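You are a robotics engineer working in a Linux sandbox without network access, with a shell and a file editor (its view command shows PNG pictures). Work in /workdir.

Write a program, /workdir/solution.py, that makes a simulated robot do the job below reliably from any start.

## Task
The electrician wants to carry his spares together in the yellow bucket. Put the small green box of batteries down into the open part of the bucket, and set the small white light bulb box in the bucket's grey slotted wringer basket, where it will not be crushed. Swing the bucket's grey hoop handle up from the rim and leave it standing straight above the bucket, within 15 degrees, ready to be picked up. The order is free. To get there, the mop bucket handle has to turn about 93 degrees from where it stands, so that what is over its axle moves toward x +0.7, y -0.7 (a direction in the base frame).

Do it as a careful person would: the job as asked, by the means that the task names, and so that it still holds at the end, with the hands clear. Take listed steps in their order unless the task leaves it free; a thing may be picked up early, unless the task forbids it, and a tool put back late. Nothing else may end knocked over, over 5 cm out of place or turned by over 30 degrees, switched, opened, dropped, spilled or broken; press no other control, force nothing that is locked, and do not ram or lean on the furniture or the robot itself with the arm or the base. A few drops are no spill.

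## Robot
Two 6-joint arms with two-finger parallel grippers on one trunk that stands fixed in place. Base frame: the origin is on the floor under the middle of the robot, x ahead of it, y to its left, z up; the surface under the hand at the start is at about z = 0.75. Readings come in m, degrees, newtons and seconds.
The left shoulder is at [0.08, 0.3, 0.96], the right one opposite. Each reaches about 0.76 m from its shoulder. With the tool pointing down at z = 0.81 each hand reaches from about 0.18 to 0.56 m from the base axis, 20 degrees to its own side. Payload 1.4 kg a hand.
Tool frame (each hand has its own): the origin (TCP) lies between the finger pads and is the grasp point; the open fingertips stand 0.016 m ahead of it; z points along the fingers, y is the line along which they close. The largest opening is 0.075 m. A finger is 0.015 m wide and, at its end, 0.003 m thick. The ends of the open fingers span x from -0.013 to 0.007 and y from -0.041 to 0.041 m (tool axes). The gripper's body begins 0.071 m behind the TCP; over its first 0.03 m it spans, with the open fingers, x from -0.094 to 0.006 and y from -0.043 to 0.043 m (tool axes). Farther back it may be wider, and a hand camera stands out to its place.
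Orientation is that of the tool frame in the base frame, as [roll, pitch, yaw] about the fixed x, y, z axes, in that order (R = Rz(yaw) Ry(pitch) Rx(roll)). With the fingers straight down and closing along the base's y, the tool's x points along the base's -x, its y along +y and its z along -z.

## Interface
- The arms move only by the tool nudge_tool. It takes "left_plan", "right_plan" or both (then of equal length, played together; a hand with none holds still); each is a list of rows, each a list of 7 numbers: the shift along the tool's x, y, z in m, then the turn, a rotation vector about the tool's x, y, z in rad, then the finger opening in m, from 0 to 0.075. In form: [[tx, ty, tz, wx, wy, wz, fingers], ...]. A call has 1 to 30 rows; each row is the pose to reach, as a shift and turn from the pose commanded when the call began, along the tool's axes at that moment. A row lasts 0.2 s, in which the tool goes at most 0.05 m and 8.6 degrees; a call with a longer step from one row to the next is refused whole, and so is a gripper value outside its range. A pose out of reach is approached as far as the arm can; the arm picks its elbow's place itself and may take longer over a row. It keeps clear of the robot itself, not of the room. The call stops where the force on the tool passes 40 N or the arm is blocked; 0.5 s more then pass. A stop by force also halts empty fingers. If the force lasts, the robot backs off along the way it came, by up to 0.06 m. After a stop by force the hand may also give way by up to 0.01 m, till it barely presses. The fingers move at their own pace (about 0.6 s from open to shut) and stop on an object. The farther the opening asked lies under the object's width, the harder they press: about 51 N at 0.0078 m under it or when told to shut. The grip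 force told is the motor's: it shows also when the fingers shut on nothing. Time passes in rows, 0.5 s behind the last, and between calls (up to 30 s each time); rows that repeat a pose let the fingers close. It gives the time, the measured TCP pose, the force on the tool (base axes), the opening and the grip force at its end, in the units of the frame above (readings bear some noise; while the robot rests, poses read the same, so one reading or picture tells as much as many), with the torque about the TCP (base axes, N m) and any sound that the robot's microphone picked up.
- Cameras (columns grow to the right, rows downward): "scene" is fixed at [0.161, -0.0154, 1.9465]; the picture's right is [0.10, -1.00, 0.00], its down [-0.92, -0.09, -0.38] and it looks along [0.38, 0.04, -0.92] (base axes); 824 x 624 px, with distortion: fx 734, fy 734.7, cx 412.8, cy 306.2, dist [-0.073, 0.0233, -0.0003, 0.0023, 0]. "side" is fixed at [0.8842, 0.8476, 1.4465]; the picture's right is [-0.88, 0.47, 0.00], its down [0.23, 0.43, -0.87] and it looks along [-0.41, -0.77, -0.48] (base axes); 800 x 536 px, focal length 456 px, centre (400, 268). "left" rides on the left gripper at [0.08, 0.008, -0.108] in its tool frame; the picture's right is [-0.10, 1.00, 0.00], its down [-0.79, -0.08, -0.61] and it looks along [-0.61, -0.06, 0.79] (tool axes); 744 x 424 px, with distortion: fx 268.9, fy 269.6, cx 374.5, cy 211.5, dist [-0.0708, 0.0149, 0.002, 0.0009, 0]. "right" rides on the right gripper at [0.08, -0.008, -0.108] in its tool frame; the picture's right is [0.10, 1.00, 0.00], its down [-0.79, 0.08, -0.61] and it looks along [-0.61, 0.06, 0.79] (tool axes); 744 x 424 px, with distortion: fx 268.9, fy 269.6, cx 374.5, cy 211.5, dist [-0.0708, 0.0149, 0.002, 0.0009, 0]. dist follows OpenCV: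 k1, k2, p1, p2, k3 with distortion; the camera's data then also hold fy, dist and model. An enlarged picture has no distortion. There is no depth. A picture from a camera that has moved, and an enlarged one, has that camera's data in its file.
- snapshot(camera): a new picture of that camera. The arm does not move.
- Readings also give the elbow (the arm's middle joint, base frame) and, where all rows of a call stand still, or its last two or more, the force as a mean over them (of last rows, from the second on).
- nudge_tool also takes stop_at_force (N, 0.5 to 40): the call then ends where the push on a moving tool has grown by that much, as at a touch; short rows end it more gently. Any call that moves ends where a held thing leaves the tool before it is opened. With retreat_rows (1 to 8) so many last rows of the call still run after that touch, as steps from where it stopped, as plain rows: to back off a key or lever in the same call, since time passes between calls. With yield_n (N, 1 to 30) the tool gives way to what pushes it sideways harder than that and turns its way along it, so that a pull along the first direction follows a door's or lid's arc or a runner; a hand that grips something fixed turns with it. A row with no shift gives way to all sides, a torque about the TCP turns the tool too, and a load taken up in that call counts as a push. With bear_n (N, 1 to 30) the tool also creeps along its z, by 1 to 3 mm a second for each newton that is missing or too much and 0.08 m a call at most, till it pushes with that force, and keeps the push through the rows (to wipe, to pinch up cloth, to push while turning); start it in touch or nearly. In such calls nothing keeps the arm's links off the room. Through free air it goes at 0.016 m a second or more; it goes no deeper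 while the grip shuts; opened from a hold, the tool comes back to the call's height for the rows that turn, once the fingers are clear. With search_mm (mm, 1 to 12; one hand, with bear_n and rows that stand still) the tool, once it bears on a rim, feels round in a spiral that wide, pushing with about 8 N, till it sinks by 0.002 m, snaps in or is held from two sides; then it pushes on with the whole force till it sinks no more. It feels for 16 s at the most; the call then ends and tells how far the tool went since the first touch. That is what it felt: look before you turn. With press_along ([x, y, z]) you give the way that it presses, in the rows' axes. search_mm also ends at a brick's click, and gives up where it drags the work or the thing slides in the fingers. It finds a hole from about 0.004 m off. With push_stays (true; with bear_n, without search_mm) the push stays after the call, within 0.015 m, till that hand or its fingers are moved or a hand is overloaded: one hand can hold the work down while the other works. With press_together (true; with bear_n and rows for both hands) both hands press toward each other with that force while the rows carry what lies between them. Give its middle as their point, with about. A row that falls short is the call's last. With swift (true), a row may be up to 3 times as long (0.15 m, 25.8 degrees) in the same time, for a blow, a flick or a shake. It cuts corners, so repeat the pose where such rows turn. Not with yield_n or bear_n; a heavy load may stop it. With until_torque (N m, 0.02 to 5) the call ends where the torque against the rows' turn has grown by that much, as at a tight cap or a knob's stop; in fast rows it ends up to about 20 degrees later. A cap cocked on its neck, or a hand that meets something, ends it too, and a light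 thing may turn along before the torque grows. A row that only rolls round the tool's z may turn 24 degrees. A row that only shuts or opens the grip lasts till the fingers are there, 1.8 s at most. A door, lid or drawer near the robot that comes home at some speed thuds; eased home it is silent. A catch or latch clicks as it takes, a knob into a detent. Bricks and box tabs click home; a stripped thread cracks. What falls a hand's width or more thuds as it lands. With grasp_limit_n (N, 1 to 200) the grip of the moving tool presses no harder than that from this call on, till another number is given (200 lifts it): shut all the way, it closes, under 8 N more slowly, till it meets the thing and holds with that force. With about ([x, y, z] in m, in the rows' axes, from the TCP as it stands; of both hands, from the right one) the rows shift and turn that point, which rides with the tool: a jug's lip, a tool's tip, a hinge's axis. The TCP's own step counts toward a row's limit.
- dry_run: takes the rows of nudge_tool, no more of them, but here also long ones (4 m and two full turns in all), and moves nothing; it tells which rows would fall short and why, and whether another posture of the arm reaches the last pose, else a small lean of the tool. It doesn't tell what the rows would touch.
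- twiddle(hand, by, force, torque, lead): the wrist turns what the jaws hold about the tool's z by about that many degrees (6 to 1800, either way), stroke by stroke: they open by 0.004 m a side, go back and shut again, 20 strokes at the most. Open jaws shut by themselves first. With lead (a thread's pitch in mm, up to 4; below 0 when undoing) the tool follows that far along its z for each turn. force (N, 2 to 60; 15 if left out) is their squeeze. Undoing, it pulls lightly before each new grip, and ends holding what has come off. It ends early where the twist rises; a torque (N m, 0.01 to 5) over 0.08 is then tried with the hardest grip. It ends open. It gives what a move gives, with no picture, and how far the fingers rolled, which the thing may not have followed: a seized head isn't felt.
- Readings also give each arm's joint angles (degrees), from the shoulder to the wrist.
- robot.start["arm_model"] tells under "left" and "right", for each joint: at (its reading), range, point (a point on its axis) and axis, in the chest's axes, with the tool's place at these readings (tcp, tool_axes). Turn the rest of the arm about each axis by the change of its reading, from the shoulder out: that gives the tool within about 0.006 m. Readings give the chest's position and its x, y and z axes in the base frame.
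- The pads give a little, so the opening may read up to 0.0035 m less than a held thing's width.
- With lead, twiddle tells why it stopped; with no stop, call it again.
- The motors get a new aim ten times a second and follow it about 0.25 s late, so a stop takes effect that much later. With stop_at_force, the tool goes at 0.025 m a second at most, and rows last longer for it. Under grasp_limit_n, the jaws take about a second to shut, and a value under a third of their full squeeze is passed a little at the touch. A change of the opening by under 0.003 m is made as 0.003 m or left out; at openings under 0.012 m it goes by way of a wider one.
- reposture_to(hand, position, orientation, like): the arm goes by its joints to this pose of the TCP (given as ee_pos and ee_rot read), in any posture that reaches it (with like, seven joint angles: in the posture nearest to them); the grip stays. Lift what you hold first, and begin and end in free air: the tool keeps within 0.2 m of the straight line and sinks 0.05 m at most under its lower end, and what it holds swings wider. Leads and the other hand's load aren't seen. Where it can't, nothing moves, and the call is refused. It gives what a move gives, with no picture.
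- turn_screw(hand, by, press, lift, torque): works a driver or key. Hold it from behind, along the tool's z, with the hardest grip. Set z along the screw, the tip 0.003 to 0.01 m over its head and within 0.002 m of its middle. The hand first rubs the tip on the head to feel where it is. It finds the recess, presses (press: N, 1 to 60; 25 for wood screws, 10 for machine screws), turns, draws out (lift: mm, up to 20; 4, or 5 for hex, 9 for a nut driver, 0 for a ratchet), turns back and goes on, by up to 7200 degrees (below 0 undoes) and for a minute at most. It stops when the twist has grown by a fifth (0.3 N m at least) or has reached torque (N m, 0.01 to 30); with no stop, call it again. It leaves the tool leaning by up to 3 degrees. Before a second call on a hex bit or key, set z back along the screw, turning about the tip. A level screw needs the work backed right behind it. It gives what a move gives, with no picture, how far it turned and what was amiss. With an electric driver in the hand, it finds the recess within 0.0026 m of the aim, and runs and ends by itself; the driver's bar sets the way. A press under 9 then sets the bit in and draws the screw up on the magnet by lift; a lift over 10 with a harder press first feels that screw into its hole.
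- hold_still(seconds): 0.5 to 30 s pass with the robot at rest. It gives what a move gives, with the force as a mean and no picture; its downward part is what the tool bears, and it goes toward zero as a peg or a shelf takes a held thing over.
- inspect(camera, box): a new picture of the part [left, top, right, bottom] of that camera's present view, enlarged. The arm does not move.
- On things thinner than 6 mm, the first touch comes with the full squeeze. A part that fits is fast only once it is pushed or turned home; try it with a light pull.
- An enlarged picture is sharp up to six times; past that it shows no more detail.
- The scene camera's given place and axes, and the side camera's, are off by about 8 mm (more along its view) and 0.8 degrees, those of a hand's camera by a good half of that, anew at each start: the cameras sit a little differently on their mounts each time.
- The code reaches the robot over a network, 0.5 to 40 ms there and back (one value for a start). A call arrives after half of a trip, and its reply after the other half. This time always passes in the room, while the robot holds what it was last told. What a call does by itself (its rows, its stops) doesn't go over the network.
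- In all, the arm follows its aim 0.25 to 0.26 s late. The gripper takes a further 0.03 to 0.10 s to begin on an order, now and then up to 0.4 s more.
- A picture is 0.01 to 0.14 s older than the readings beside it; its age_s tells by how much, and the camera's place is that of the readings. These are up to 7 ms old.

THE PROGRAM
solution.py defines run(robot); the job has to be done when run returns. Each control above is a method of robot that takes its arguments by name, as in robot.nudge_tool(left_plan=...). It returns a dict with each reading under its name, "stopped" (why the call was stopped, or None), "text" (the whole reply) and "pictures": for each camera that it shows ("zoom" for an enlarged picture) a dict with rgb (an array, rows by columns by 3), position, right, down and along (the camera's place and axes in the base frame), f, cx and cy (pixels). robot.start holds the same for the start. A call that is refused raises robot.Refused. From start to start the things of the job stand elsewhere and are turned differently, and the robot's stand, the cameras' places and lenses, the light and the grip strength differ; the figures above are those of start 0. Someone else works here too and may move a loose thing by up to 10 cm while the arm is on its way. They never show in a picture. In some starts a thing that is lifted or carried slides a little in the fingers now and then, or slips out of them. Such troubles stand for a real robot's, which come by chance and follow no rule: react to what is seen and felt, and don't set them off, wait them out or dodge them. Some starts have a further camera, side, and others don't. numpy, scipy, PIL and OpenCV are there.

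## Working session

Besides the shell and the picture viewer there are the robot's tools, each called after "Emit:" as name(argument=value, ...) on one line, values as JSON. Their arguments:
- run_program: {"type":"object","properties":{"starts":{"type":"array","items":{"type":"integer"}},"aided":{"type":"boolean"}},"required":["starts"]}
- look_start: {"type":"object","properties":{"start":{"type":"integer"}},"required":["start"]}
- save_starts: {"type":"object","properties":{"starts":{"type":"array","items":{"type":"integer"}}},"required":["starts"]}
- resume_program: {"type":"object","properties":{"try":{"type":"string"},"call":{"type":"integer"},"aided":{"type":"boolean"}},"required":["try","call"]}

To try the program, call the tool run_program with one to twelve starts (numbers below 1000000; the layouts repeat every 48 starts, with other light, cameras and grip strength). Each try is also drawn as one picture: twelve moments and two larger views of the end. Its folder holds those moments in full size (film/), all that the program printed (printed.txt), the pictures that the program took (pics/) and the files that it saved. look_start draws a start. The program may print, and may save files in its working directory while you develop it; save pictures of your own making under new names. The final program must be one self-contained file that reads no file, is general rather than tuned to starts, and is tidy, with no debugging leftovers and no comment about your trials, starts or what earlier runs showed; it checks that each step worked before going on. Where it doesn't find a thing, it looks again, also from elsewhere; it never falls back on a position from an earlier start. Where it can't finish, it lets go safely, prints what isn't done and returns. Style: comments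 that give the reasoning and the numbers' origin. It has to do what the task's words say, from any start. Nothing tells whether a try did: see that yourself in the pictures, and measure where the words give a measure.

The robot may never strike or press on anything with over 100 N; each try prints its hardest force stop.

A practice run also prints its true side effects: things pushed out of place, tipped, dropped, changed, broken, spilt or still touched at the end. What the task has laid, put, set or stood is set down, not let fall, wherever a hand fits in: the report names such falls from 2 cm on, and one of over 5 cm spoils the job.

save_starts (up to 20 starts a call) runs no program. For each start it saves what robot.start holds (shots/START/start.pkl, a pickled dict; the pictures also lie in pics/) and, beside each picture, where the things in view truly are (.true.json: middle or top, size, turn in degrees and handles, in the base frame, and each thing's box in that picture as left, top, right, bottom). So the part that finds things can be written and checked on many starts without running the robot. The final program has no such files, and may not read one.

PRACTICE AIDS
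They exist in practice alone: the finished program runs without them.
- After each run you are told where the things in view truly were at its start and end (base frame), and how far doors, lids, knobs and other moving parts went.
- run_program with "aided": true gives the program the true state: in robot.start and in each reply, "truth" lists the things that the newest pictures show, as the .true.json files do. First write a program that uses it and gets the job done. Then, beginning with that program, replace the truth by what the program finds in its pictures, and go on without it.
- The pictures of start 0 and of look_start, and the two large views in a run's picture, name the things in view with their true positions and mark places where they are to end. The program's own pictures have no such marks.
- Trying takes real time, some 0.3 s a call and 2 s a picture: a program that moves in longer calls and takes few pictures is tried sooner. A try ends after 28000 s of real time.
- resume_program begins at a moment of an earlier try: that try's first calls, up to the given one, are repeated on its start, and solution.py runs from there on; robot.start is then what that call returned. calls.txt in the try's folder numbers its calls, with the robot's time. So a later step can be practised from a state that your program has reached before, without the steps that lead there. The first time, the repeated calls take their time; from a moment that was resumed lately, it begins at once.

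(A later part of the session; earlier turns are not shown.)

```bash
cd /workdir; for s in 0 18 41; do echo "=== $s"; cut -c1-175 runs/012_start$s/printed.txt | sed -n '/raise_hoop/,$p' | grep -v 'File "' ; done
```

```text
=== 0
 325.6 #224 raise_hoop 
 325.6 #224  find_bucket 
 325.6 #225   measure_bucket True 0.92 [ 0.5819 -0.0298 44.6612] true ([0.58, -0.022], 45.0, 0, 93.0) L [ 0.6 -0.4  0.3 -1.1 -2.3 -5.5] R [-1.6  1.  -0.3  4.7  0.   2.7]
 325.6 #225  HOOP seen 93.0 true 93.0
 330.9 #226  open 0.040
 336.0 #227  follow l err [-1.  -2.8 -1.4] 0.6deg sag [-2. -0. -3.] q [  5.  13. 150. -70.  49.  88.] F [0.8, 1.2, 3.6] w 0.0400
 336.0 #228  measure_bucket True 0.79 [ 0.5822 -0.0332 44.5619] true ([0.58, -0.022], 45.0, 0, 93.0) L [ 0.5 -0.4  0.4 -1.6 -2.4 -6.1] R [-1.6  1.1 -0.3  4.7  0.1  2.7]
 337.8 #229  follow l err [-1.5  0.7  0.3] 0.4deg sag [ 3. -2. -2.] q [ 10.  18. 143. -69.  54.  88.] F [-5.7, 1.8, 3.1] w 0.0400
 337.8 #230  measure_bucket True 0.74 [ 0.5824 -0.0336 44.5657] true ([0.58, -0.022], 45.0, 0, 93.0) L [ 0.5 -0.4  0.4 -1.8 -2.4 -6.3] R [-1.6  1.1 -0.3  4.7  0.1  2.7]
 339.6 #231  follow l err [ 1.2 -0.1 -0.1] 0.2deg sag [ 2. -2. -2.] q [ 12.  21. 138. -67.  57.  89.] F [-2.9, 1.4, 1.4] w 0.0400
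 342.5 #232  grip (15, 0.003, 0.02) True w 0.0081
 345.0 #233  follow l err [ 0.4  1.4 -3. ] 0.7deg sag [-2. -2.  9.] q [ 12.   9. 132. -39.  58.  83.] F [-0.9, -0.6, -3.5] w 0.0078
 348.5 #234  follow l err [-2.3  4.3 -8.7] 1.9deg sag [ 1. -6.  9.] q [16.  9. 97. 19. 66. 73.] F [-5.7, 1.5, -3.8] w 0.0078
 349.8 #235  open 0.024
 350.9 #236  follow l err [ 1.7 -3.4 10.9] 1.6deg sag [ 1. -4.  1.] q [18. 12. 95. 15. 65. 76.] F [-1.3, 1.2, 1.7] w 0.0237
 351.8 #237  follow l err [-2.1  1.8 -5.4] 0.8deg sag [ 0. -0. -4.] q [17. 12. 97. 16. 66. 75.] F [2.2, -1.0, 2.6] w 0.0237
 352.5 #238  follow l err [-0.7 -2.1  0.4] 0.3deg sag [ 3. -3.  6.] q [18. 12. 96. 15. 66. 76.] F [-4.4, 2.7, -2.2] w 0.0237
 354.2 #239  grip (8, 0.003, 0.024) True w 0.0081
 357.7 #240  follow l err [-5.7  5.8 -3.5] 2.0deg sag [ 4. -8.  4.] q [23. 37. 48. 40. 71. 78.] F [-14.3, 5.5, -6.7] w 0.0118
 358.9 #241  follow l err [ 0.6 -0.   0.7] 0.3deg sag [  4. -10.   7.] q [23. 38. 46. 38. 71. 79.] F [-1.3, 2.2, 0.5] w 0.0126
 359.9 #242  open 0.050
 361.6 #243  follow l err [ 1.1 -3.1 -0.4] 1.0deg sag [-3.  3.  3.] q [20. 22. 61. 37. 67. 76.] F [7.0, -3.3, 3.7] w 0.0496
 361.6 #243  find_bucket 
 364.7 #244   follow l err [-2.2 -2.   2. ] 0.3deg sag [-3.  2.  0.] q [-25. -10.  90.  51.  90.   0.] F [5.5, 1.0, 4.9] w 0.0496
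 364.7 #245   measure_bucket True 0.63 [ 0.6049 -0.0493 45.1211] true ([0.603, -0.04], 46.0, 0, 93.0) L [ 0.5 -0.4  0.4 -1.8 -2.4 -6.3] R [-1.6  1.1 -0.3  4.7  0.1  2.7]
 364.7 #245  HOOP seen 91.5 true 93.0
Trouble with raising the hoop: the hoop stands 93 degrees from upright.
 364.7 #245 raise_hoop 
 364.7 #245  find_bucket 
 364.7 #246   measure_bucket True 0.93 [ 0.6058 -0.0501 45.2375] true ([0.603, -0.04], 46.0, 0, 93.0) L [ 0.5 -0.4  0.4 -1.8 -2.4 -6.3] R [-1.6  1.1 -0.3  4.7  0.1  2.7]
 364.7 #246  HOOP seen 93.0 true 93.0
 369.9 #247  open 0.040
 374.6 #248  follow l err [ 2.7 -1.5 -0.2] 0.4deg sag [-1. -1. -4.] q [  9.  17. 144. -69.  54.  89.] F [-1.1, 0.5, 4.5] w 0.0396
 374.6 #249  measure_bucket True 0.85 [ 0.606  -0.0526 45.2269] true ([0.603, -0.04], 46.0, 0, 93.0) L [ 0.4 -0.3  0.5 -2.  -2.4 -6.4] R [-1.7  1.1 -0.3  4.7  0.   2.7]
 376.3 #250  follow l err [0.2 0.4 1.3] 0.3deg sag [ 2. -2. -3.] q [ 13.  22. 136. -66.  58.  89.] F [-3.6, 1.5, 1.5] w 0.0396
 376.3 #251  measure_bucket True 0.72 [ 0.6059 -0.053  45.3072] true ([0.603, -0.04], 46.0, 0, 93.0) L [ 0.4 -0.2  0.5 -2.1 -2.4 -6.5] R [-1.7  1.1 -0.3  4.7  0.   2.7]
 378.0 #252  follow l err [ 0.2 -0.7  0.1] 0.4deg sag [ 2. -1. -3.] q [ 15.  25. 132. -65.  60.  89.] F [-3.0, 1.3, 0.6] w 0.0396
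 380.9 #253  grip (15, 0.003, 0.02) True w 0.0078
 383.4 #254  follow l err [ 0.5  1.4 -3.5] 0.7deg sag [-2. -1.  9.] q [ 15.  14. 126. -38.  61.  84.] F [1.0, -1.3, -3.6] w 0.0078
 387.0 #255  follow l err [-3.   3.2 -8.8] 1.9deg sag [ 1. -4.  9.] q [18. 14. 91. 19. 68. 75.] F [-5.3, 2.7, -4.4] w 0.0078
 387.9 #256  open 0.024
 389.4 #257  follow l err [-1.   0.2  5. ] 0.9deg sag [-1. -5. -3.] q [19. 16. 94.  8. 66. 79.] F [-1.8, 1.1, 1.8] w 0.0237
 390.1 #258  follow l err [-0.1 -2.  -0.4] 0.4deg sag [ 0. -2. -4.] q [19. 16. 95.  7. 67. 78.] F [0.5, 1.0, 1.9] w 0.0237
 391.8 #259  grip (8, 0.003, 0.024) True w 0.0081
 395.8 #260  follow l err [ -2.4   4.5 -13.3] 3.9deg sag [ 2. -6. 16.] q [24. 45. 38. 38. 72. 81.] F [-8.6, 4.7, -4.4] w 0.0107
 397.2 #261  follow l err [ 0.5  1.7 -9.7] 1.4deg sag [-4. -8. 34.] q [24. 43. 42. 33. 72. 81.] F [7.1, -2.8, 1.5] w 0.0115
 397.9 #262  follow l err [ 0.8  1.1 -9.7] 1.4deg sag [ -3. -10.  36.] q [24. 44. 41. 34. 72. 81.] F [-8.4, 4.7, -7.4] w 0.0115
 399.1 #263  follow l err [ 1.6  0.3 -7. ] 0.7deg sag [-7. -8. 59.] q [24. 44. 41. 33. 72. 81.] F [5.9, -2.2, -1.4] w 0.0118
 400.0 #264  open 0.050
 401.8 #265  follow l err [-1.  -1.7 19.3] 3.1deg sag [-5.  3.  3.] q [21. 23. 63. 25. 68. 79.] F [5.6, -1.8, 3.0] w 0.0500
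 401.8 #265  find_bucket 
 404.9 #266   follow l err [-4.4  1.7  2. ] 0.7deg sag [-3. -3. -3.] q [-26. -10.  89.  52.  89.  -1.] F [3.7, 0.4, 0.8] w 0.0500
 404.9 #267   measure_bucket True 0.64 [ 0.6469 -0.0812 47.3376] true ([0.645, -0.071], 48.0, 0, 93.0) L [ 0.4 -0.2  0.5 -2.1 -2.4 -6.5] R [-1.7  1.1 -0.3  4.7  0.   2.7]
 404.9 #267  HOOP seen 93.0 true 93.0
Trouble with raising the hoop: the hoop stands 93 degrees from upright.
 404.9 #267 raise_hoop 
 404.9 #267  find_bucket 
 404.9 #268   measure_bucket True 0.95 [ 0.648  -0.0817 47.4143] true ([0.645, -0.071], 48.0, 0, 93.0) L [ 0.4 -0.2  0.5 -2.1 -2.4 -6.5] R [-1.7  1.1 -0.3  4.7  0.   2.7]
 404.9 #268  HOOP seen 93.0 true 93.0
 410.2 #269  open 0.040
 414.9 #270  follow l err [-4.3 -3.7  0.4] 0.8deg sag [-3. -3. -5.] q [ 15.  22. 136. -66.  63.  90.] F [0.8, 1.1, 2.6] w 0.0400
 414.9 #271  measure_bucket True 0.87 [ 0.6473 -0.0837 47.4911] true ([0.645, -0.071], 48.0, 0, 93.0) L [ 0.4 -0.1  0.5 -2.2 -2.4 -6.5] R [-1.7  1.1 -0.3  4.7  0.   2.7]
 416.7 #272  follow l err [-0.5 -2.2  1.9] 0.6deg sag [ 1. -3. -5.] q [ 18.  28. 126. -62.  65.  89.] F [-4.0, 2.6, 1.9] w 0.0400
 417.4 #273  follow l err [-0.2  1.1 -1.5] 0.2deg sag [-0.  2. -5.] q [ 18.  28. 126. -62.  65.  89.] F [0.7, -1.1, 1.5] w 0.0400
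 417.4 #274  measure_bucket True 0.76 [ 0.6476 -0.0829 47.6045] true ([0.645, -0.071], 48.0, 0, 93.0) L [ 0.4 -0.   0.5 -2.3 -2.5 -6.5] R [-1.7  1.1 -0.3  4.7  0.   2.7]
 419.1 #275  follow l err [-1.4 -1.9  0.8] 0.3deg sag [ 2. -2. -4.] q [ 19.  31. 121. -60.  67.  89.] F [-3.8, 2.3, 1.8] w 0.0400
 419.8 #276  follow l err [1.1 1.3 0.5] 0.2deg sag [ 3.  1. -5.] q [ 19.  31. 121. -60.  67.  89.] F [-1.7, 0.1, 0.4] w 0.0400
 420.5 #277  follow l err [ 0.1 -1.   0.2] 0.1deg sag [-2. -1. -8.] q [ 19.  31. 121. -60.  67.  89.] F [0.1, 0.9, 0.6] w 0.0400
 423.2 #278  grip (15, 0.003, 0.02) True w 0.0078
 425.7 #279  follow l err [ 0.4  0.5 -6.1] 1.0deg sag [-1. -2. 12.] q [ 19.  22. 115. -35.  67.  85.] F [1.5, -0.3, -3.3] w 0.0078
 429.2 #280  follow l err [-2.4  3.2 -8.7] 1.6deg sag [ 1. -6. 10.] q [22. 24. 78. 21. 73. 79.] F [-10.9, 3.4, -5.5] w 0.0078
 430.1 #281  open 0.024
 433.4 #282  follow l err [-2.2 -0.5  9.4] 1.4deg sag [ 1. -1. -4.] q [ 21.  23.  96. -16.  69.  85.] F [-2.2, 1.0, 0.8] w 0.0241
 434.3 #283  follow l err [ 1.1  0.7 -1.3] 0.1deg sag [ 3. -0.  1.] q [ 21.  24.  96. -15.  70.  85.] F [-3.9, 0.3, 0.3] w 0.0241
 436.6 #284  grip (8, 0.003, 0.024) True w 0.0089
 440.1 #285  follow l err [-2.4  0.2  6.8] 1.2deg sag [ 2. -6. -4.] q [25. 49. 42. 13. 74. 87.] F [-7.6, 4.3, -0.6] w 0.0148
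 441.3 #286  follow l err [0.2 0.2 7.1] 0.8deg sag [  3.  -2. -11.] q [25. 50. 40. 14. 73. 86.] F [-2.3, 1.1, 2.0] w 0.0155
Timeout (0:40:00)!
Thread 0x00007f0eacce7780 (most recent call first):
=== 18
 343.4 #225 raise_hoop 
 343.4 #225  find_bucket 
 343.4 #226   measure_bucket True 0.92 [ 0.6527 -0.0303 47.1207] true ([0.659, -0.025], 47.0, 0, 93.0) L [ 0.8 -0.1  0.3  1.6  0.9  1.3] R [-0.7  0.1  0.1  2.3 -0.1 -4.6]
 343.4 #226  HOOP seen 75.0 true 93.0
 348.4 #227  open 0.040
 353.0 #228  follow l err [-0.1  1.6 -7.8] 0.4deg sag [-0. -3. -0.] q [  6.  23. 136. -67.  53.  88.] F [-0.8, 0.0, 4.1] w 0.0403
 353.0 #229  measure_bucket True 0.79 [ 0.6526 -0.0321 47.1244] true ([0.659, -0.025], 47.0, 0, 93.0) L [ 0.7 -0.1  0.3  1.3  0.9  1. ] R [-0.6  0.1  0.1  2.3 -0.1 -4.6]
 354.8 #230  follow l err [-0.3 -2.1  4.5] 0.3deg sag [ 3. -1. -2.] q [ 10.  27. 127. -62.  57.  89.] F [-5.8, 1.7, 1.2] w 0.0403
 355.6 #231  follow l err [-0.6  1.  -1.6] 0.1deg sag [ 1.  1. -3.] q [ 10.  27. 128. -63.  57.  89.] F [2.4, -1.6, -1.0] w 0.0403
 355.6 #232  measure_bucket True 0.85 [ 0.6526 -0.031  47.183 ] true ([0.659, -0.025], 47.0, 0, 93.0) L [ 0.8 -0.1  0.3  1.1  0.8  0.9] R [-0.7  0.1  0.1  2.3 -0.1 -4.6]
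 357.3 #233  follow l err [ 0.9 -1.2  1.8] 0.5deg sag [ 3. -1. -2.] q [ 11.  30. 123. -60.  58.  89.] F [-3.5, 1.1, 1.8] w 0.0403
 358.1 #234  follow l err [-0.3 -0.4 -1. ] 0.4deg sag [-1. -0. -1.] q [ 11.  30. 124. -61.  59.  89.] F [1.0, -1.1, 0.8] w 0.0403
 361.0 #235  grip (15, 0.003, 0.02) True w 0.0078
 363.6 #236  follow l err [-0.7  1.1 -6.4] 1.2deg sag [ 1. -1. 14.] q [ 11.  20. 117. -35.  59.  83.] F [-0.8, 0.8, -4.8] w 0.0078
 367.2 #237  follow l err [-2.7  1.4 -2.7] 1.0deg sag [ 3. -3.  7.] q [15. 22. 80. 22. 66. 75.] F [-6.6, 2.0, -4.1] w 0.0078
 368.1 #238  open 0.024
 370.7 #239  follow l err [1.8 0.  5.8] 0.9deg sag [-0. -1. -2.] q [15. 21. 94. -7. 63. 81.] F [-3.3, 0.8, 0.4] w 0.0238
 371.4 #240  follow l err [-0.1 -0.8 -0.2] 0.4deg sag [-3. -2. -6.] q [15. 22. 95. -6. 63. 81.] F [2.0, -0.2, 2.6] w 0.0238
 373.0 #241  grip (8, 0.003, 0.024) True w 0.0084
 376.6 #242  follow l err [-1.3  0.8  7.3] 1.2deg sag [ 1. -3. -3.] q [20. 47. 40. 22. 69. 84.] F [-12.9, 4.6, -6.1] w 0.0145
 377.3 #243  follow l err [ 0.9 -1.4  7.9] 2.0deg sag [  0.  -2. -16.] q [20. 47. 42. 18. 68. 83.] F [6.0, -2.0, 5.2] w 0.0151
 378.1 #244  follow l err [-0.1 -0.6  7.4] 1.2deg sag [  0.  -0. -19.] q [20. 47. 41. 20. 68. 83.] F [-4.4, 1.8, -0.5] w 0.0151
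 378.8 #245  follow l err [1.3 1.9 6.5] 1.2deg sag [  0.   2. -33.] q [20. 47. 42. 20. 68. 83.] F [3.4, -2.2, 6.8] w 0.0151
 379.8 #246  open 0.050
 381.5 #247  follow l err [ 3.7 -1.7 -9. ] 1.4deg sag [-4.  3. 12.] q [16. 28. 68. 17. 66. 80.] F [6.5, -2.4, 0.2] w 0.0502
 381.5 #247  find_bucket 
 384.7 #248   follow l err [-2.  -4.9  1. ] 1.2deg sag [-3.  5.  3.] q [-24. -12.  92.  49.  90.   0.] F [-1.3, -0.9, -3.9] w 0.0499
 384.7 #249   measure_bucket True 0.66 [ 0.6666 -0.0418 48.1341] true ([0.674, -0.036], 48.0, 0, 93.0) L [ 0.8 -0.1  0.3  1.1  0.8  0.9] R [-0.7  0.1  0.1  2.3 -0.1 -4.6]
 384.7 #249  HOOP seen 78.0 true 93.0
Trouble with raising the hoop: the hoop stands 93 degrees from upright.
 384.7 #249 raise_hoop 
 384.7 #249  find_bucket 
 384.7 #250   measure_bucket True 0.92 [ 0.668  -0.041  48.0464] true ([0.674, -0.036], 48.0, 0, 93.0) L [ 0.8 -0.1  0.3  1.1  0.8  0.9] R [-0.7  0.1  0.1  2.3 -0.1 -4.6]
 384.7 #250  HOOP seen 75.0 true 93.0
 390.4 #251  open 0.040
 395.0 #252  follow l err [ 5.8  1.4 -1.5] 0.4deg sag [-1.  1. -3.] q [  8.  25. 131. -64.  56.  88.] F [0.6, 1.0, 3.9] w 0.0400
 395.0 #253  measure_bucket True 0.85 [ 0.6684 -0.0436 48.1183] true ([0.674, -0.036], 48.0, 0, 93.0) L [0.7 0.  0.3 0.9 0.8 0.8] R [-0.7  0.1  0.1  2.3 -0.1 -4.6]
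 396.8 #254  follow l err [1.8 1.8 2.1] 0.5deg sag [ 1. -2. -2.] q [ 11.  29. 123. -61.  59.  89.] F [-4.7, 2.2, 1.4] w 0.0400
 397.5 #255  follow l err [-0.6  0.2 -1.1] 0.3deg sag [-2. -1.  2.] q [ 12.  29. 124. -61.  60.  89.] F [3.1, -0.5, -1.1] w 0.0400
 397.5 #256  measure_bucket True 0.81 [ 0.6677 -0.0436 48.2465] true ([0.674, -0.036], 48.0, 0, 93.0) L [0.7 0.1 0.3 0.9 0.8 0.7] R [-0.7  0.1  0.1  2.3 -0.1 -4.6]
 399.4 #257  follow l err [-0.8 -0.6  1.5] 0.1deg sag [ 2. -1. -3.] q [ 13.  31. 120. -59.  62.  89.] F [-4.5, 1.1, 1.8] w 0.0400
 400.2 #258  follow l err [1.4 1.3 1.3] 0.4deg sag [ 1.  1. -1.] q [ 13.  32. 119. -59.  62.  89.] F [-2.9, 0.5, 3.4] w 0.0400
 401.0 #259  follow l err [-1.2 -1.5 -1.4] 0.4deg sag [-3. -1. -5.] q [ 13.  32. 120. -59.  61.  89.] F [3.8, -0.2, -1.8] w 0.0400
 403.9 #260  grip (15, 0.003, 0.02) True w 0.0078
 406.5 #261  follow l err [-1.2  0.  -7.3] 1.2deg sag [ 1. -0. 13.] q [ 14.  23. 114. -34.  62.  84.] F [1.5, 0.2, -2.6] w 0.0078
 410.1 #262  follow l err [-2.9  0.5 -4.4] 1.0deg sag [ 4. -1.  7.] q [16. 26. 76. 22. 68. 76.] F [-7.8, 2.8, -4.9] w 0.0078
 411.0 #263  open 0.024
 414.5 #264  follow l err [3.1 1.5 6.4] 1.2deg sag [-0. -1. -3.] q [ 16.  25.  94. -14.  65.  84.] F [-4.4, 1.4, 1.6] w 0.0238
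 415.2 #265  follow l err [-0.9 -0.8 -3.2] 0.5deg sag [-2. -2. -3.] q [ 16.  25.  95. -14.  66.  83.] F [1.7, 0.5, 0.9] w 0.0238
 416.0 #266  follow l err [1.2 1.2 1.1] 0.3deg sag [1. 0. 5.] q [ 16.  25.  94. -14.  65.  83.] F [-8.2, 1.4, -3.2] w 0.0238
 418.3 #267  grip (8, 0.003, 0.024) True w 0.0096
 422.4 #268  follow l err [-4.1  0.7 11.1] 1.0deg sag [  3.  -3. -10.] q [21. 49. 41. 14. 70. 85.] F [-6.2, 3.2, -1.7] w 0.0159
 423.2 #269  follow l err [-0.1 -0.4 10.3] 1.5deg sag [  5.   0. -21.] q [21. 50. 39. 14. 70. 85.] F [-14.2, 5.6, -3.3] w 0.0162
 423.9 #270  follow l err [ 1.1 -1.3 10.6] 2.3deg sag [  4.   2. -39.] q [21. 51. 39. 13. 70. 85.] F [8.4, -2.9, 8.3] w 0.0165
 424.7 #271  follow l err [1.7 0.8 9.8] 2.0deg sag [  2.   3. -48.] q [21. 51. 39. 13. 70. 85.] F [2.3, -1.4, 4.3] w 0.0165
 425.6 #272  open 0.050
 427.4 #273  follow l err [  2.2  -1.3 -29. ] 4.7deg sag [-4.  4. 15.] q [18. 31. 71.  9. 67. 82.] F [8.1, -3.2, 2.0] w 0.0505
 427.4 #273  find_bucket 
 430.9 #274   follow l err [ 0.4 -2.6  6.6] 1.5deg sag [-6.  3. -2.] q [-25. -11.  90.  49.  90.   0.] F [2.3, 0.0, 1.7] w 0.0505
 430.9 #275   measure_bucket True 0.64 [ 0.6667 -0.0429 48.0934] true ([0.674, -0.035], 48.0, 0, 93.0) L [0.7 0.1 0.3 0.9 0.8 0.7] R [-0.7  0.1  0.1  2.3 -0.1 -4.6]
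 430.9 #275  HOOP seen 76.5 true 93.0
Trouble with raising the hoop: the hoop stands 93 degrees from upright.
 430.9 #275 raise_hoop 
 430.9 #275  find_bucket 
 430.9 #276   measure_bucket True 0.92 [ 0.668  -0.041  48.0366] true ([0.674, -0.035], 48.0, 0, 93.0) L [0.7 0.1 0.3 0.9 0.8 0.7] R [-0.7  0.1  0.1  2.3 -0.1 -4.6]
 430.9 #276  HOOP seen 73.5 true 93.0
 436.3 #277  open 0.040
 440.9 #278  follow l err [-2.8 -1.6 -1.1] 0.8deg sag [ 0.  2. -4.] q [  8.  24. 133. -65.  56.  88.] F [-2.1, 1.2, 3.5] w 0.0403
 440.9 #279  measure_bucket True 0.87 [ 0.6684 -0.0434 48.1239] true ([0.674, -0.035], 48.0, 0, 93.0) L [0.7 0.2 0.3 0.6 0.8 0.7] R [-0.7  0.1  0.1  2.3 -0.1 -4.6]
 442.6 #280  follow l err [1.7 2.3 1.1] 0.3deg sag [ 2. -1. -2.] q [ 11.  29. 124. -61.  60.  89.] F [-4.1, 1.0, 1.1] w 0.0403
 443.4 #281  follow l err [-0.7 -0.4  0.1] 0.2deg sag [-0.  0. -5.] q [ 12.  29. 124. -61.  60.  89.] F [1.2, 0.1, 0.3] w 0.0403
 443.4 #282  measure_bucket True 0.80 [ 0.6677 -0.0435 48.2502] true ([0.674, -0.035], 48.0, 0, 93.0) L [0.7 0.2 0.3 0.6 0.8 0.7] R [-0.7  0.1  0.1  2.3 -0.1 -4.6]
 445.1 #283  follow l err [ 0.   0.5 -0.4] 0.3deg sag [ 3. -1. -2.] q [ 13.  32. 119. -59.  61.  89.] F [-4.0, 1.7, 1.1] w 0.0403
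 448.1 #284  grip (15, 0.003, 0.02) True w 0.0081
 450.6 #285  follow l err [ 0.8  1.  -3.3] 0.9deg sag [-2. -1. 11.] q [ 14.  23. 113. -34.  63.  84.] F [4.1, -1.8, -4.3] w 0.0078
 454.2 #286  follow l err [-2.7  2.4 -5.9] 1.4deg sag [ 1. -3.  6.] q [16. 25. 76. 23. 68. 76.] F [-7.5, 2.5, -5.5] w 0.0078
 455.1 #287  open 0.024
 458.5 #288  follow l err [-1.4 -0.2  3.5] 0.9deg sag [-1.  0. -3.] q [ 16.  24.  95. -14.  65.  84.] F [-0.1, 0.6, 1.6] w 0.0238
 459.3 #289  follow l err [-1.  -0.6  0.2] 0.4deg sag [ 1. -1.  0.] q [ 16.  25.  95. -14.  65.  83.] F [-8.0, 3.4, -1.9] w 0.0238
 460.8 #290  grip (8, 0.003, 0.024) True w 0.0093
Timeout (0:40:00)!
Thread 0x00007fa8846ac780 (most recent call first):
=== 41
 394.7 #277 raise_hoop 
 394.7 #277  find_bucket 
 394.7 #278   measure_bucket True 0.91 [ 0.5424 -0.0626 45.4685] true ([0.541, -0.061], 46.0, 0, 93.0) L [-0.4 -0.2  0.1 -0.1 -1.7 -1.6] R [-0.2 -0.4 -0.1 -0.3 -1.3  0.8]
 394.7 #278  HOOP seen 93.0 true 93.0
 399.8 #279  open 0.040
 404.6 #280  follow l err [-2.5 -2.3 -2.7] 0.4deg sag [ 1. -0. -2.] q [ 15.   8. 159. -74.  60.  89.] F [-0.4, 0.9, 3.2] w 0.0404
 404.6 #281  measure_bucket True 0.86 [ 0.545  -0.0643 45.5629] true ([0.541, -0.061], 46.0, 0, 93.0) L [-0.5 -0.3  0.5 -0.5 -1.9 -2. ] R [-0.2 -0.4 -0.1 -0.4 -1.3  0.9]
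 406.4 #282  follow l err [ 1.7 -0.1  2. ] 0.2deg sag [ 3. -2. -2.] q [ 18.  13. 150. -70.  64.  89.] F [-4.1, 2.1, 1.0] w 0.0404
 407.1 #283  follow l err [ 0.2 -0.7 -0.8] 0.3deg sag [-2. -1. -3.] q [ 19.  14. 150. -72.  64.  89.] F [2.7, -0.4, 0.3] w 0.0404
 407.1 #284  measure_bucket True 0.72 [ 0.5446 -0.0647 45.6996] true ([0.541, -0.061], 46.0, 0, 93.0) L [-0.5 -0.3  0.5 -0.6 -1.9 -2.1] R [-0.2 -0.4 -0.1 -0.4 -1.3  0.9]
 408.9 #285  follow l err [1.7 0.9 2.9] 0.5deg sag [ 1. -2. -4.] q [ 20.  16. 146. -70.  66.  89.] F [-3.1, 2.7, 2.1] w 0.0404
 409.8 #286  follow l err [-2.2 -0.2 -2.6] 0.5deg sag [-0. -0. -3.] q [ 21.  17. 147. -71.  67.  89.] F [2.3, 0.4, -0.7] w 0.0404
 410.8 #287  follow l err [1.5 0.2 2.5] 0.3deg sag [2. 1. 5.] q [ 20.  16. 145. -69.  66.  89.] F [0.4, -0.6, 0.3] w 0.0404
 413.7 #288  grip (15, 0.003, 0.02) True w 0.0081
 416.3 #289  follow l err [ 0.1 -0.7 -2.7] 0.3deg sag [ 1. -1.  7.] q [ 21.   4. 139. -42.  67.  86.] F [0.4, 0.6, -3.2] w 0.0079
 419.9 #290  follow l err [-3.2  1.8 -7.5] 1.4deg sag [ 5. -3.  6.] q [ 24.   2. 105.  16.  73.  79.] F [-6.6, 4.5, -5.1] w 0.0079
 421.2 #291  open 0.024
 422.4 #292  follow l err [ 2.8 -0.7  5.7] 0.7deg sag [ 4. -4.  4.] q [ 25.   6. 103.  12.  73.  80.] F [-5.0, 2.9, -2.2] w 0.0239
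 423.1 #293  follow l err [ 0.8 -0.5  0.8] 0.7deg sag [-2. -2.  5.] q [ 25.   6. 104.  11.  73.  80.] F [5.5, -2.3, 0.9] w 0.0239
 425.1 #294  grip (8, 0.003, 0.024) True w 0.0080
 428.7 #295  follow l err [-1.8  0.7  6.7] 1.3deg sag [ 3. -3. -7.] q [29. 30. 58. 33. 76. 83.] F [-6.1, 4.0, -2.6] w 0.0143
 429.9 #296  follow l err [ 0.4 -1.   6.9] 1.2deg sag [  3.  -3. -18.] q [29. 30. 59. 31. 77. 83.] F [-1.0, 0.6, 4.2] w 0.0147
 430.7 #297  follow l err [ 1.2 -1.2  6.8] 1.5deg sag [  0.   1. -28.] q [29. 30. 59. 31. 77. 82.] F [4.5, -2.9, 7.8] w 0.0148
 431.4 #298  follow l err [ 1.3 -0.6  6.3] 1.3deg sag [  1.   2. -27.] q [29. 30. 59. 31. 77. 82.] F [-8.0, 4.0, -1.8] w 0.0148
 432.4 #299  open 0.050
 434.1 #300  follow l err [ 1.2  0.9 -5.3] 0.8deg sag [-4.  3.  2.] q [26. 17. 70. 37. 75. 79.] F [5.1, -3.1, 3.1] w 0.0498
 434.1 #300  find_bucket 
 437.3 #301   follow l err [-2.2 -0.6  2. ] 0.4deg sag [-3.  0. -2.] q [-25. -11.  90.  50.  90.   0.] F [4.9, -0.4, 4.5] w 0.0498
 437.3 #302   measure_bucket True 0.64 [ 0.5415 -0.0627 45.528 ] true ([0.541, -0.061], 46.0, 0, 9.0) L [-0.4 -0.3  0.5 -0.6 -1.9 -2.1] R [-0.2 -0.4 -0.1 -0.4 -1.3  0.9]
 437.3 #302  HOOP seen 9.0 true 9.0
real time 1883 s, cpu 147 s
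```

```bash
cd /workdir; grep -n "Trouble\|Not done\|!!" runs/012_start{0,18,41}/printed.txt | cut -c1-260; cat dev/src/c_models.py
```

```text
runs/012_start0/printed.txt:28:  44.3 #23       !! right hand out of reach, approached as far as the arm can: row 17 (row 17: the arm would meet the robot's body; short by 0.013 m and 0.0 degrees)
runs/012_start0/printed.txt:289:Trouble with raising the hoop: the hoop stands 93 degrees from upright.
runs/012_start0/printed.txt:317:Trouble with raising the hoop: the hoop stands 93 degrees from upright.
runs/012_start18/printed.txt:52:Trouble with setting the bulb box in the basket: the hand is held up 0.079 m over the floor.
runs/012_start18/printed.txt:180:Trouble with putting the battery box in the bucket: the hand is held up 0.086 m over the floor.
runs/012_start18/printed.txt:200:Trouble with putting the battery box in the bucket: the hand is held up 0.329 m over the floor.
runs/012_start18/printed.txt:238: 289.0 #190      !! the left forearm leant on something, up to 6 N
runs/012_start18/printed.txt:240: 290.0 #191      !! the left forearm leant on something, up to 7 N
runs/012_start18/printed.txt:242: 291.1 #192      !! the left forearm leant on something, up to 5 N
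runs/012_start18/printed.txt:309:Trouble with raising the hoop: the hoop stands 93 degrees from upright.
runs/012_start18/printed.txt:341:Trouble with raising the hoop: the hoop stands 93 degrees from upright.
runs/012_start41/printed.txt:28:  45.3 #23       !! right hand out of reach, approached as far as the arm can: row 16 (row 16: the arm would meet the robot's body; short by 0.009 m and 0.0 degrees)
runs/012_start41/printed.txt:37:  63.8 #32       !! right hand out of reach, approached as far as the arm can: row 16 (row 16: the arm would meet the robot's body; short by 0.01 m and 0.0 degrees)
runs/012_start41/printed.txt:46:Trouble with setting the bulb box in the basket: the bulb box is not to be seen on the table.
runs/012_start41/printed.txt:57: 104.8 #51       !! right hand out of reach, approached as far as the arm can: row 16 (row 16: the arm would meet the robot's body; short by 0.009 m and 0.0 degrees)
runs/012_start41/printed.txt:61: 106.5 #53        !! right hand out of reach, approached as far as the arm can: row 1 (row 1: the arm would meet the robot's body; short by 0.039 m and 6.0 degrees)
runs/012_start41/printed.txt:64: 108.6 #55        !! right hand out of reach, approached as far as the arm can: row 1 (row 1: the arm would meet the robot's body; short by 0.023 m and 3.0 degrees)
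runs/012_start41/printed.txt:66: 109.4 #56        !! right hand out of reach, approached as far as the arm can: row 1 (row 1: the arm would meet the robot's body; short by 0.014 m and 2.0 degrees)
runs/012_start41/printed.txt:72: 110.9 #58       !! right hand out of reach, approached as far as the arm can: row 1 (row 1: the arm would meet the robot's body; short by 0.029 m and 1.0 degrees)
runs/012_start41/printed.txt:76: 112.6 #60        !! right hand out of reach, approached as far as the arm can: row 1 (row 1: the arm would meet the robot's body; short by 0.04 m and 6.0 degrees)
runs/012_start41/printed.txt:79: 114.5 #62        !! right hand out of reach, approached as far as the arm can: row 1 (row 1: the arm would meet the robot's body; short by 0.023 m and 3.0 degrees)
runs/012_start41/printed.txt:81: 115.3 #63        !! right hand out of reach, approached as far as the arm can: row 1 (row 1: the arm would meet the robot's body; short by 0.016 m and 2.0 degrees)
runs/012_start41/printed.txt:87: 116.8 #65       !! right hand out of reach, approached as far as the arm can: row 1 (row 1: the arm would meet the robot's body; short by 0.029 m and 1.0 degrees)
runs/012_start41/printed.txt:91: 118.6 #67        !! right hand out of reach, approached as far as the arm can: row 1 (row 1: the arm would meet the robot's body; short by 0.041 m and 6.0 degrees)
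runs/012_start41/printed.txt:94: 120.4 #69        !! right hand out of reach, approached as far as the arm can: row 1 (row 1: the arm would meet the robot's body; short by 0.022 m and 3.0 degrees)
runs/012_start41/printed.txt:96: 121.2 #70        !! right hand out of reach, approached as far as the arm can: row 1 (row 1: the arm would meet the robot's body; short by 0.014 m and 2.0 degrees)
runs/012_start41/printed.txt:102: 122.7 #72       !! right hand out of reach, approached as far as the arm can: row 1 (row 1: the arm would meet the robot's body; short by 0.031 m and 1.0 degrees)
runs/012_start41/printed.txt:106: 124.7 #74        !! right hand out of reach, approached as far as the arm can: row 1 (row 1: the arm would meet the robot's body; short by 0.039 m and 6.0 degrees)
runs/012_start41/printed.txt:109: 126.7 #76        !! right hand out of reach, approached as far as the arm can: row 1 (row 1: the arm would meet the robot's body; short by 0.022 m and 3.0 degrees)
runs/012_start41/printed.txt:111: 127.5 #77        !! right hand out of reach, approached as far as the arm can: row 1 (row 1: the arm would meet the robot's body; short by 0.014 m and 2.0 degrees)
runs/012_start41/printed.txt:117: 129.0 #79       !! right hand out of reach, approached as far as the arm can: row 1 (row 1: the arm would meet the robot's body; short by 0.029 m and 1.0 degrees)
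runs/012_start41/printed.txt:121: 130.7 #81        !! right hand out of reach, approached as far as the arm can: row 1 (row 1: the arm would meet the robot's body; short by 0.041 m and 6.0 degrees)
runs/012_start41/printed.txt:124: 132.6 #83        !! right hand out of reach, approached as far as the arm can: row 1 (row 1: the arm would meet the robot's body; short by 0.022 m and 3.0 degrees)
runs/012_start41/printed.txt:126: 133.3 #84        !! right hand out of reach, approached as far as the arm can: row 1 (row 1: the arm would meet the robot's body; short by 0.015 m and 2.0 degrees)
runs/012_start41/printed.txt:131:Trouble with setting the bulb box in the basket: the bulb box could not be taken.
runs/012_start41/printed.txt:143: 153.7 #94       !! right hand out of reach, approached as far as the arm can: row 16 (row 16: the arm would meet the robot's body; short by 0.004 m and 0.0 degrees)
runs/012_start41/printed.txt:147: 155.6 #96        !! right hand out of reach, approached as far as the arm can: row 1 (row 1: the arm would meet the robot's body; short by 0.039 m and 7.0 degrees)
runs/012_start41/printed.txt:150: 157.3 #98        !! right hand out of reach, approached as far as the arm can: row 1 (row 1: the arm would meet the robot's body; short by 0.022 m and 3.0 degrees)
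runs/012_start41/printed.txt:152: 158.1 #99        !! right hand out of reach, approached as far as the arm can: row 1 (row 1: the arm would meet the robot's body; short by 0.014 m and 2.0 degrees)
runs/012_start41/printed.txt:158: 159.6 #101      !! right hand out of reach, approached as far as the arm can: row 1 (row 1: the arm would meet the robot's body; short by 0.029 m and 0.0 degrees)
runs/012_start41/printed.txt:162: 161.4 #103       !! right hand out of reach, approached as far as the arm can: row 1 (row 1: the arm would meet the robot's body; short by 0.041 m and 7.0 degrees)
runs/012_start41/printed.txt:165: 163.2 #105       !! right hand out of reach, approached as far as the arm can: row 1 (row 1: the arm would meet the robot's body; short by 0.021 m and 3.0 degrees)
runs/012_start41/printed.txt:167: 164.0 #106       !! right hand out of reach, approached as far as the arm can: row 1 (row 1: the arm would meet the robot's body; short by 0.014 m and 2.0 degrees)
runs/012_start41/printed.txt:173: 165.5 #108      !! right hand out of reach, approached as far as the arm can: row 1 (row 1: the arm would meet the robot's body; short by 0.029 m and 0.0 degrees)
runs/012_start41/printed.txt:177: 167.3 #110       !! right hand out of reach, approached as far as the arm can: row 1 (row 1: the arm would meet the robot's body; short by 0.042 m and 7.0 degrees)
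runs/012_start41/printed.txt:180: 169.4 #112       !! right hand out of reach, approached as far as the arm can: row 1 (row 1: the arm would meet the robot's body; short by 0.022 m and 3.0 degrees)
runs/012_start41/printed.txt:182: 170.2 #113       !! right hand out of reach, approached as far as the arm can: row 1 (row 1: the arm would meet the robot's body; short by 0.015 m and 2.0 degrees)
runs/012_start41/printed.txt:188: 171.7 #115      !! right hand out of reach, approached as far as the arm can: row 1 (row 1: the arm would meet the robot's body; short by 0.029 m and 0.0 degrees)
runs/012_start41/printed.txt:192: 173.6 #117       !! right hand out of reach, approached as far as the arm can: row 1 (row 1: the arm would meet the robot's body; short by 0.04 m and 7.0 degrees)
runs/012_start41/printed.txt:195: 175.5 #119       !! right hand out of reach, approached as far as the arm can: row 1 (row 1: the arm would meet the robot's body; short by 0.023 m and 3.0 degrees)
runs/012_start41/printed.txt:197: 176.3 #120       !! right hand out of reach, approached as far as the arm can: row 1 (row 1: the arm would meet the robot's body; short by 0.014 m and 2.0 degrees)
runs/012_start41/printed.txt:203: 177.8 #122      !! right hand out of reach, approached as far as the arm can: row 1 (row 1: the arm would meet the robot's body; short by 0.029 m and 1.0 degrees)
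runs/012_start41/printed.txt:207: 179.6 #124       !! right hand out of reach, approached as far as the arm can: row 1 (row 1: the arm would meet the robot's body; short by 0.04 m and 7.0 degrees)
runs/012_start41/printed.txt:210: 181.4 #126       !! right hand out of reach, approached as far as the arm can: row 1 (row 1: the arm would meet the robot's body; short by 0.021 m and 3.0 degrees)
runs/012_start41/printed.txt:212: 182.2 #127       !! right hand out of reach, approached as far as the arm can: row 1 (row 1: the arm would meet the robot's body; short by 0.015 m and 2.0 degrees)
runs/012_start41/printed.txt:217:Trouble with setting the bulb box in the basket: the bulb box could not be taken.
runs/012_start41/printed.txt:229: 202.1 #137      !! right hand out of reach, approached as far as the arm can: row 16 (row 16: the arm would meet the robot's body; short by 0.008 m and 0.0 degrees)
runs/012_start41/printed.txt:233: 203.9 #139       !! right hand out of reach, approached as far as the arm can: row 1 (row 1: the arm would meet the robot's body; short by 0.038 m and 7.0 degrees)
runs/012_start41/printed.txt:236: 205.8 #141       !! right hand out of reach, approached as far as the arm can: row 1 (row 1: the arm would meet the robot's body; short by 0.022 m and 3.0 degrees)
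runs/012_start41/printed.txt:238: 206.6 #142       !! right hand out of reach, approached as far as the arm can: row 1 (row 1: the arm would meet the robot's body; short by 0.016 m and 2.0 degrees)
runs/012_start41/printed.txt:244: 208.1 #144      !! right hand out of reach, approached as far as the arm can: row 1 (row 1: the arm would meet the robot's body; short by 0.03 m and 1.0 degrees)
runs/012_start41/printed.txt:248: 209.8 #146       !! right hand out of reach, approached as far as the arm can: row 1 (row 1: the arm would meet the robot's body; short by 0.038 m and 7.0 degrees)
runs/012_start41/printed.txt:251: 211.7 #148       !! right hand out of reach, approached as far as the arm can: row 1 (row 1: the arm would meet the robot's body; short by 0.021 m and 3.0 degrees)
runs/012_start41/printed.txt:253: 212.5 #149       !! right hand out of reach, approached as far as the arm can: row 1 (row 1: the arm would meet the robot's body; short by 0.015 m and 2.0 degrees)
runs/012_start41/printed.txt:259: 214.0 #151      !! right hand out of reach, approached as far as the arm can: row 1 (row 1: the arm would meet the robot's body; short by 0.031 m and 1.0 degrees)
runs/012_start41/printed.txt:263: 216.0 #153       !! right hand out of reach, approached as far as the arm can: row 1 (row 1: the arm would meet the robot's body; short by 0.038 m and 7.0 degrees)
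runs/012_start41/printed.txt:266: 217.9 #155       !! right hand out of reach, approached as far as the arm can: row 1 (row 1: the arm would meet the robot's body; short by 0.021 m and 3.0 degrees)
runs/012_start41/printed.txt:268: 218.6 #156       !! right hand out of reach, approached as far as the arm can: row 1 (row 1: the arm would meet the robot's body; short by 0.016 m and 2.0 degrees)
runs/012_start41/printed.txt:274: 220.1 #158      !! right hand out of reach, approached as far as the arm can: row 1 (row 1: the arm would meet the robot's body; short by 0.029 m and 0.0 degrees)
runs/012_start41/printed.txt:278: 221.9 #160       !! right hand out of reach, approached as far as the arm can: row 1 (row 1: the arm would meet the robot's body; short by 0.041 m and 7.0 degrees)
runs/012_start41/printed.txt:281: 223.8 #162       !! right hand out of reach, approached as far as the arm can: row 1 (row 1: the arm would meet the robot's body; short by 0.022 m and 3.0 degrees)
runs/012_start41/printed.txt:283: 224.5 #163       !! right hand out of reach, approached as far as the arm can: row 1 (row 1: the arm would meet the robot's body; short by 0.014 m and 2.0 degrees)
runs/012_start41/printed.txt:289: 226.1 #165      !! right hand out of reach, approached as far as the arm can: row 1 (row 1: the arm would meet the robot's body; short by 0.03 m and 0.0 degrees)
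runs/012_start41/printed.txt:293: 228.1 #167       !! right hand out of reach, approached as far as the arm can: row 1 (row 1: the arm would meet the robot's body; short by 0.04 m and 7.0 degrees)
runs/012_start41/printed.txt:296: 230.2 #169       !! right hand out of reach, approached as far as the arm can: row 1 (row 1: the arm would meet the robot's body; short by 0.02 m and 3.0 degrees)
runs/012_start41/printed.txt:298: 231.0 #170       !! right hand out of reach, approached as far as the arm can: row 1 (row 1: the arm would meet the robot's body; short by 0.015 m and 2.0 degrees)
runs/012_start41/printed.txt:303:Trouble with setting the bulb box in the basket: the bulb box could not be taken.
runs/012_start41/printed.txt:304:Not done: setting the bulb box in the basket.


# ---------------------------------------------------------------- the bucket
# Its frame has x toward the open part and y toward the side where the hoop lies; its heights are
# the base frame's. Its measures come from fitting this model to pictures taken from all round.

LIP = np.array([0.1853, 0.1358, 1.0122])  # half length, half width and height of the lip's middle
HOOP = np.array([0.1959, 0.1437, 0.996])  # half length and radius of the hoop's middle line, height of its axle
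HOOP_SECTION = (0.008, 0.0035)  # half its width and half its thickness
HOOP_AT_REST = 93.0  # degrees from upright toward +y, as the task gives it
BASKET = -0.065  # x of the basket's axis
BASKET_FLOOR, BUCKET_FLOOR = 0.907, 0.754


def hoop_frame(angle):
    """The hoop's frame in the bucket's: x along the axle, y to the hoop's top."""
    return shift(z=HOOP[2]) @ turn("x", 90 - angle)


def section(a, b, z, w, h, c=0.0015):
    """A ring's profile round (a, b, z): a rectangle of half sizes w and h whose corners are cut by c."""
    corners = ((w, c - h), (w, h - c), (w - c, h), (c - w, h), (-w, h - c), (-w, c - h), (c - w, -h), (w - c, -h))
    return [(a + i, b + i, z + j) for i, j in corners + corners[:1]]


def hoop_faces():
    return swept(section(*HOOP[:2], 0, *HOOP_SECTION), arc=180, n=40)


def bucket_shape(hoop):
    foot, top = (0.1573, 0.1153, TABLE), (0.1746, 0.1333, 1.01)
    wall = swept(np.vstack([np.linspace((0, 0, TABLE), foot, 4)[:-1], np.linspace(foot, top, 12), LIP]))
    lip = swept(section(*LIP, 0.0033, 0.0058), n=72)
    cone = np.linspace((0.0632, 0.0632, BASKET_FLOOR), (0.1046, 0.1046, 1.035), 7)
    basket = swept(np.vstack([(0, 0, BASKET_FLOOR), cone]), BASKET, n=40)
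    rim = swept(section(0.1079, 0.1079, 1.0393, 0.004, 0.0028), BASKET)
    clips = [cuboid((x0, y0, 1.0173), (x1, y1, 1.0383), 3) for x0, y0, x1, y1 in (
        (-0.0892, 0.108, -0.0408, 0.1317), (-0.0892, -0.1317, -0.0408, -0.108), (-0.1932, -0.0242, -0.174, 0.0242))]
    return Shape([(wall, YELLOW), (lip, YELLOW), (basket, GREY), (rim, GREY),
                  (np.concatenate(sum(clips, [])), GREY), (apply(hoop_frame(hoop), hoop_faces()), BAND)])


def grey(colour):
    r, _, b = np.moveaxis(np.log(colour + 6), -1, 0)
    return ramp(r - b, 0.35, 0.2) * ramp(b, 3.6, 4.0)


def hoop_angle(picture, view):
    """The angle at which the hoop of a bucket at pose view before the camera shows as a grey band between edges."""
    band = Shape([(hoop_faces(), BAND)])
    t = np.radians(np.arange(15, 166, 3))
    middle = np.stack([HOOP[0] * np.cos(t), HOOP[1] * np.sin(t), 0 * t], 1)

    def merit(angle):
        at = view @ hoop_frame(angle)
        points, normal, _ = band.outline(picture, at)
        far = picture.plain.distance(picture.project(apply(at, points)), normal)
        tint = grey(sample(picture.colour, picture.project(apply(at, middle)))).mean()
        return (1 / (1 + (far / 2) ** 2)).sum() / (len(far) + 20) * (0.5 + tint)

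    return max(np.arange(-HOOP_AT_REST, HOOP_AT_REST + 1, 1.5), key=merit)


def bucket_guess(picture, camera):
    """A rough place of the bucket in a picture from above: where its lip and basket explain the colours."""
    t = np.radians(np.arange(0, 360, 10))
    ring = lambda a, b, z, centre=0.0: np.stack([centre + a * np.cos(t), b * np.sin(t), z + 0 * t], 1)
    open_part = np.array([(u, v, 1.01) for u in (0.08, 0.11, 0.14) for v in (-0.06, -0.03, 0, 0.03, 0.06)])
    wanted = [(open_part, 1.0), (ring(0.183, 0.133, 1.015)[np.cos(t) > 0], 1.0),
              (ring(0.1, 0.1, 1.04, BASKET), -1.0), (ring(0.06, 0.06, 1.04, BASKET), -0.5), (ring(0.2, 0.15, 1.0), -0.3)]
    points = np.vstack([p for p, _ in wanted])
    weights = np.concatenate([np.full(len(p), w / len(p)) for p, w in wanted])
    yellow = cv2.GaussianBlur(ramp(yellowness(picture.colour), 0.15, 0.22), (0, 0), 2)
    basket = cv2.GaussianBlur(grey(picture.colour), (0, 0), 2)
    grid = np.mgrid[0.2:0.9:0.015, -0.5:0.5:0.015].reshape(2, -1).T
    found = []
    for yaw in range(0, 360, 10):
        world = apply(turn("z", yaw), points) + np.insert(grid, 2, 0, 1)[:, None]
        uv = picture.project(apply(inverse(camera), world))
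        merit = sample(yellow, uv) @ weights + sample(basket, uv) @ (-weights * (weights < -0.01))
        found.append((merit.max(), np.r_[grid[merit.argmax()], yaw]))
    return max(found, key=lambda item: item[0])[1]


def beyond_oval(x, y, a, b):
    """About how far (x, y) lies outside the oval of half axes a and b."""
    size = np.hypot(x / a, y / b) + 1e-9
    return (size - 1) * size / (np.hypot(x / a ** 2, y / b ** 2) + 1e-9)


def beyond_corner(a, b):
    """The signed distance from a corner, given the distances a and b beyond its two faces."""
    return np.hypot(a.clip(0), b.clip(0)) + np.minimum(np.maximum(a, b), 0)


def bucket_gap(points, hoop, inside=False):
    """How far points in the bucket's frame are from its wall, basket and hoop.

    With inside, all but the open part and the air above counts as solid.
    """
    x, y, z = np.moveaxis(points, -1, 0)
    rise = z.clip(TABLE, 1.018) - TABLE
    wall = beyond_oval(x, y, 0.1543 + 0.0664 * rise, 0.1123 + 0.0692 * rise)  # from its inner face
    cone = np.hypot(x - BASKET, y) - np.interp(z, (BASKET_FLOOR, 1.025, 1.04), (0.065, 0.103, 0.112))
    if inside:
        return np.minimum(beyond_corner(-wall, z - 1.018), beyond_corner(cone, np.maximum(z - 1.042, 0.903 - z)))
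    thick = np.interp(z, (0.99, 1.005), (0.004, 0.014))
    _, out, across = np.moveaxis(apply(inverse(hoop_frame(hoop)), points), -1, 0)
    band = np.maximum(np.abs(beyond_oval(x, out, *HOOP[:2])) - HOOP_SECTION[0], -out)
    return np.minimum.reduce([beyond_corner(np.maximum(-wall, wall - thick), z - 1.018),
                              beyond_corner(np.maximum(cone, -cone - 0.007), np.maximum(z - 1.042, 0.903 - z)),
                              beyond_corner(band, np.abs(across) - HOOP_SECTION[1])])
```

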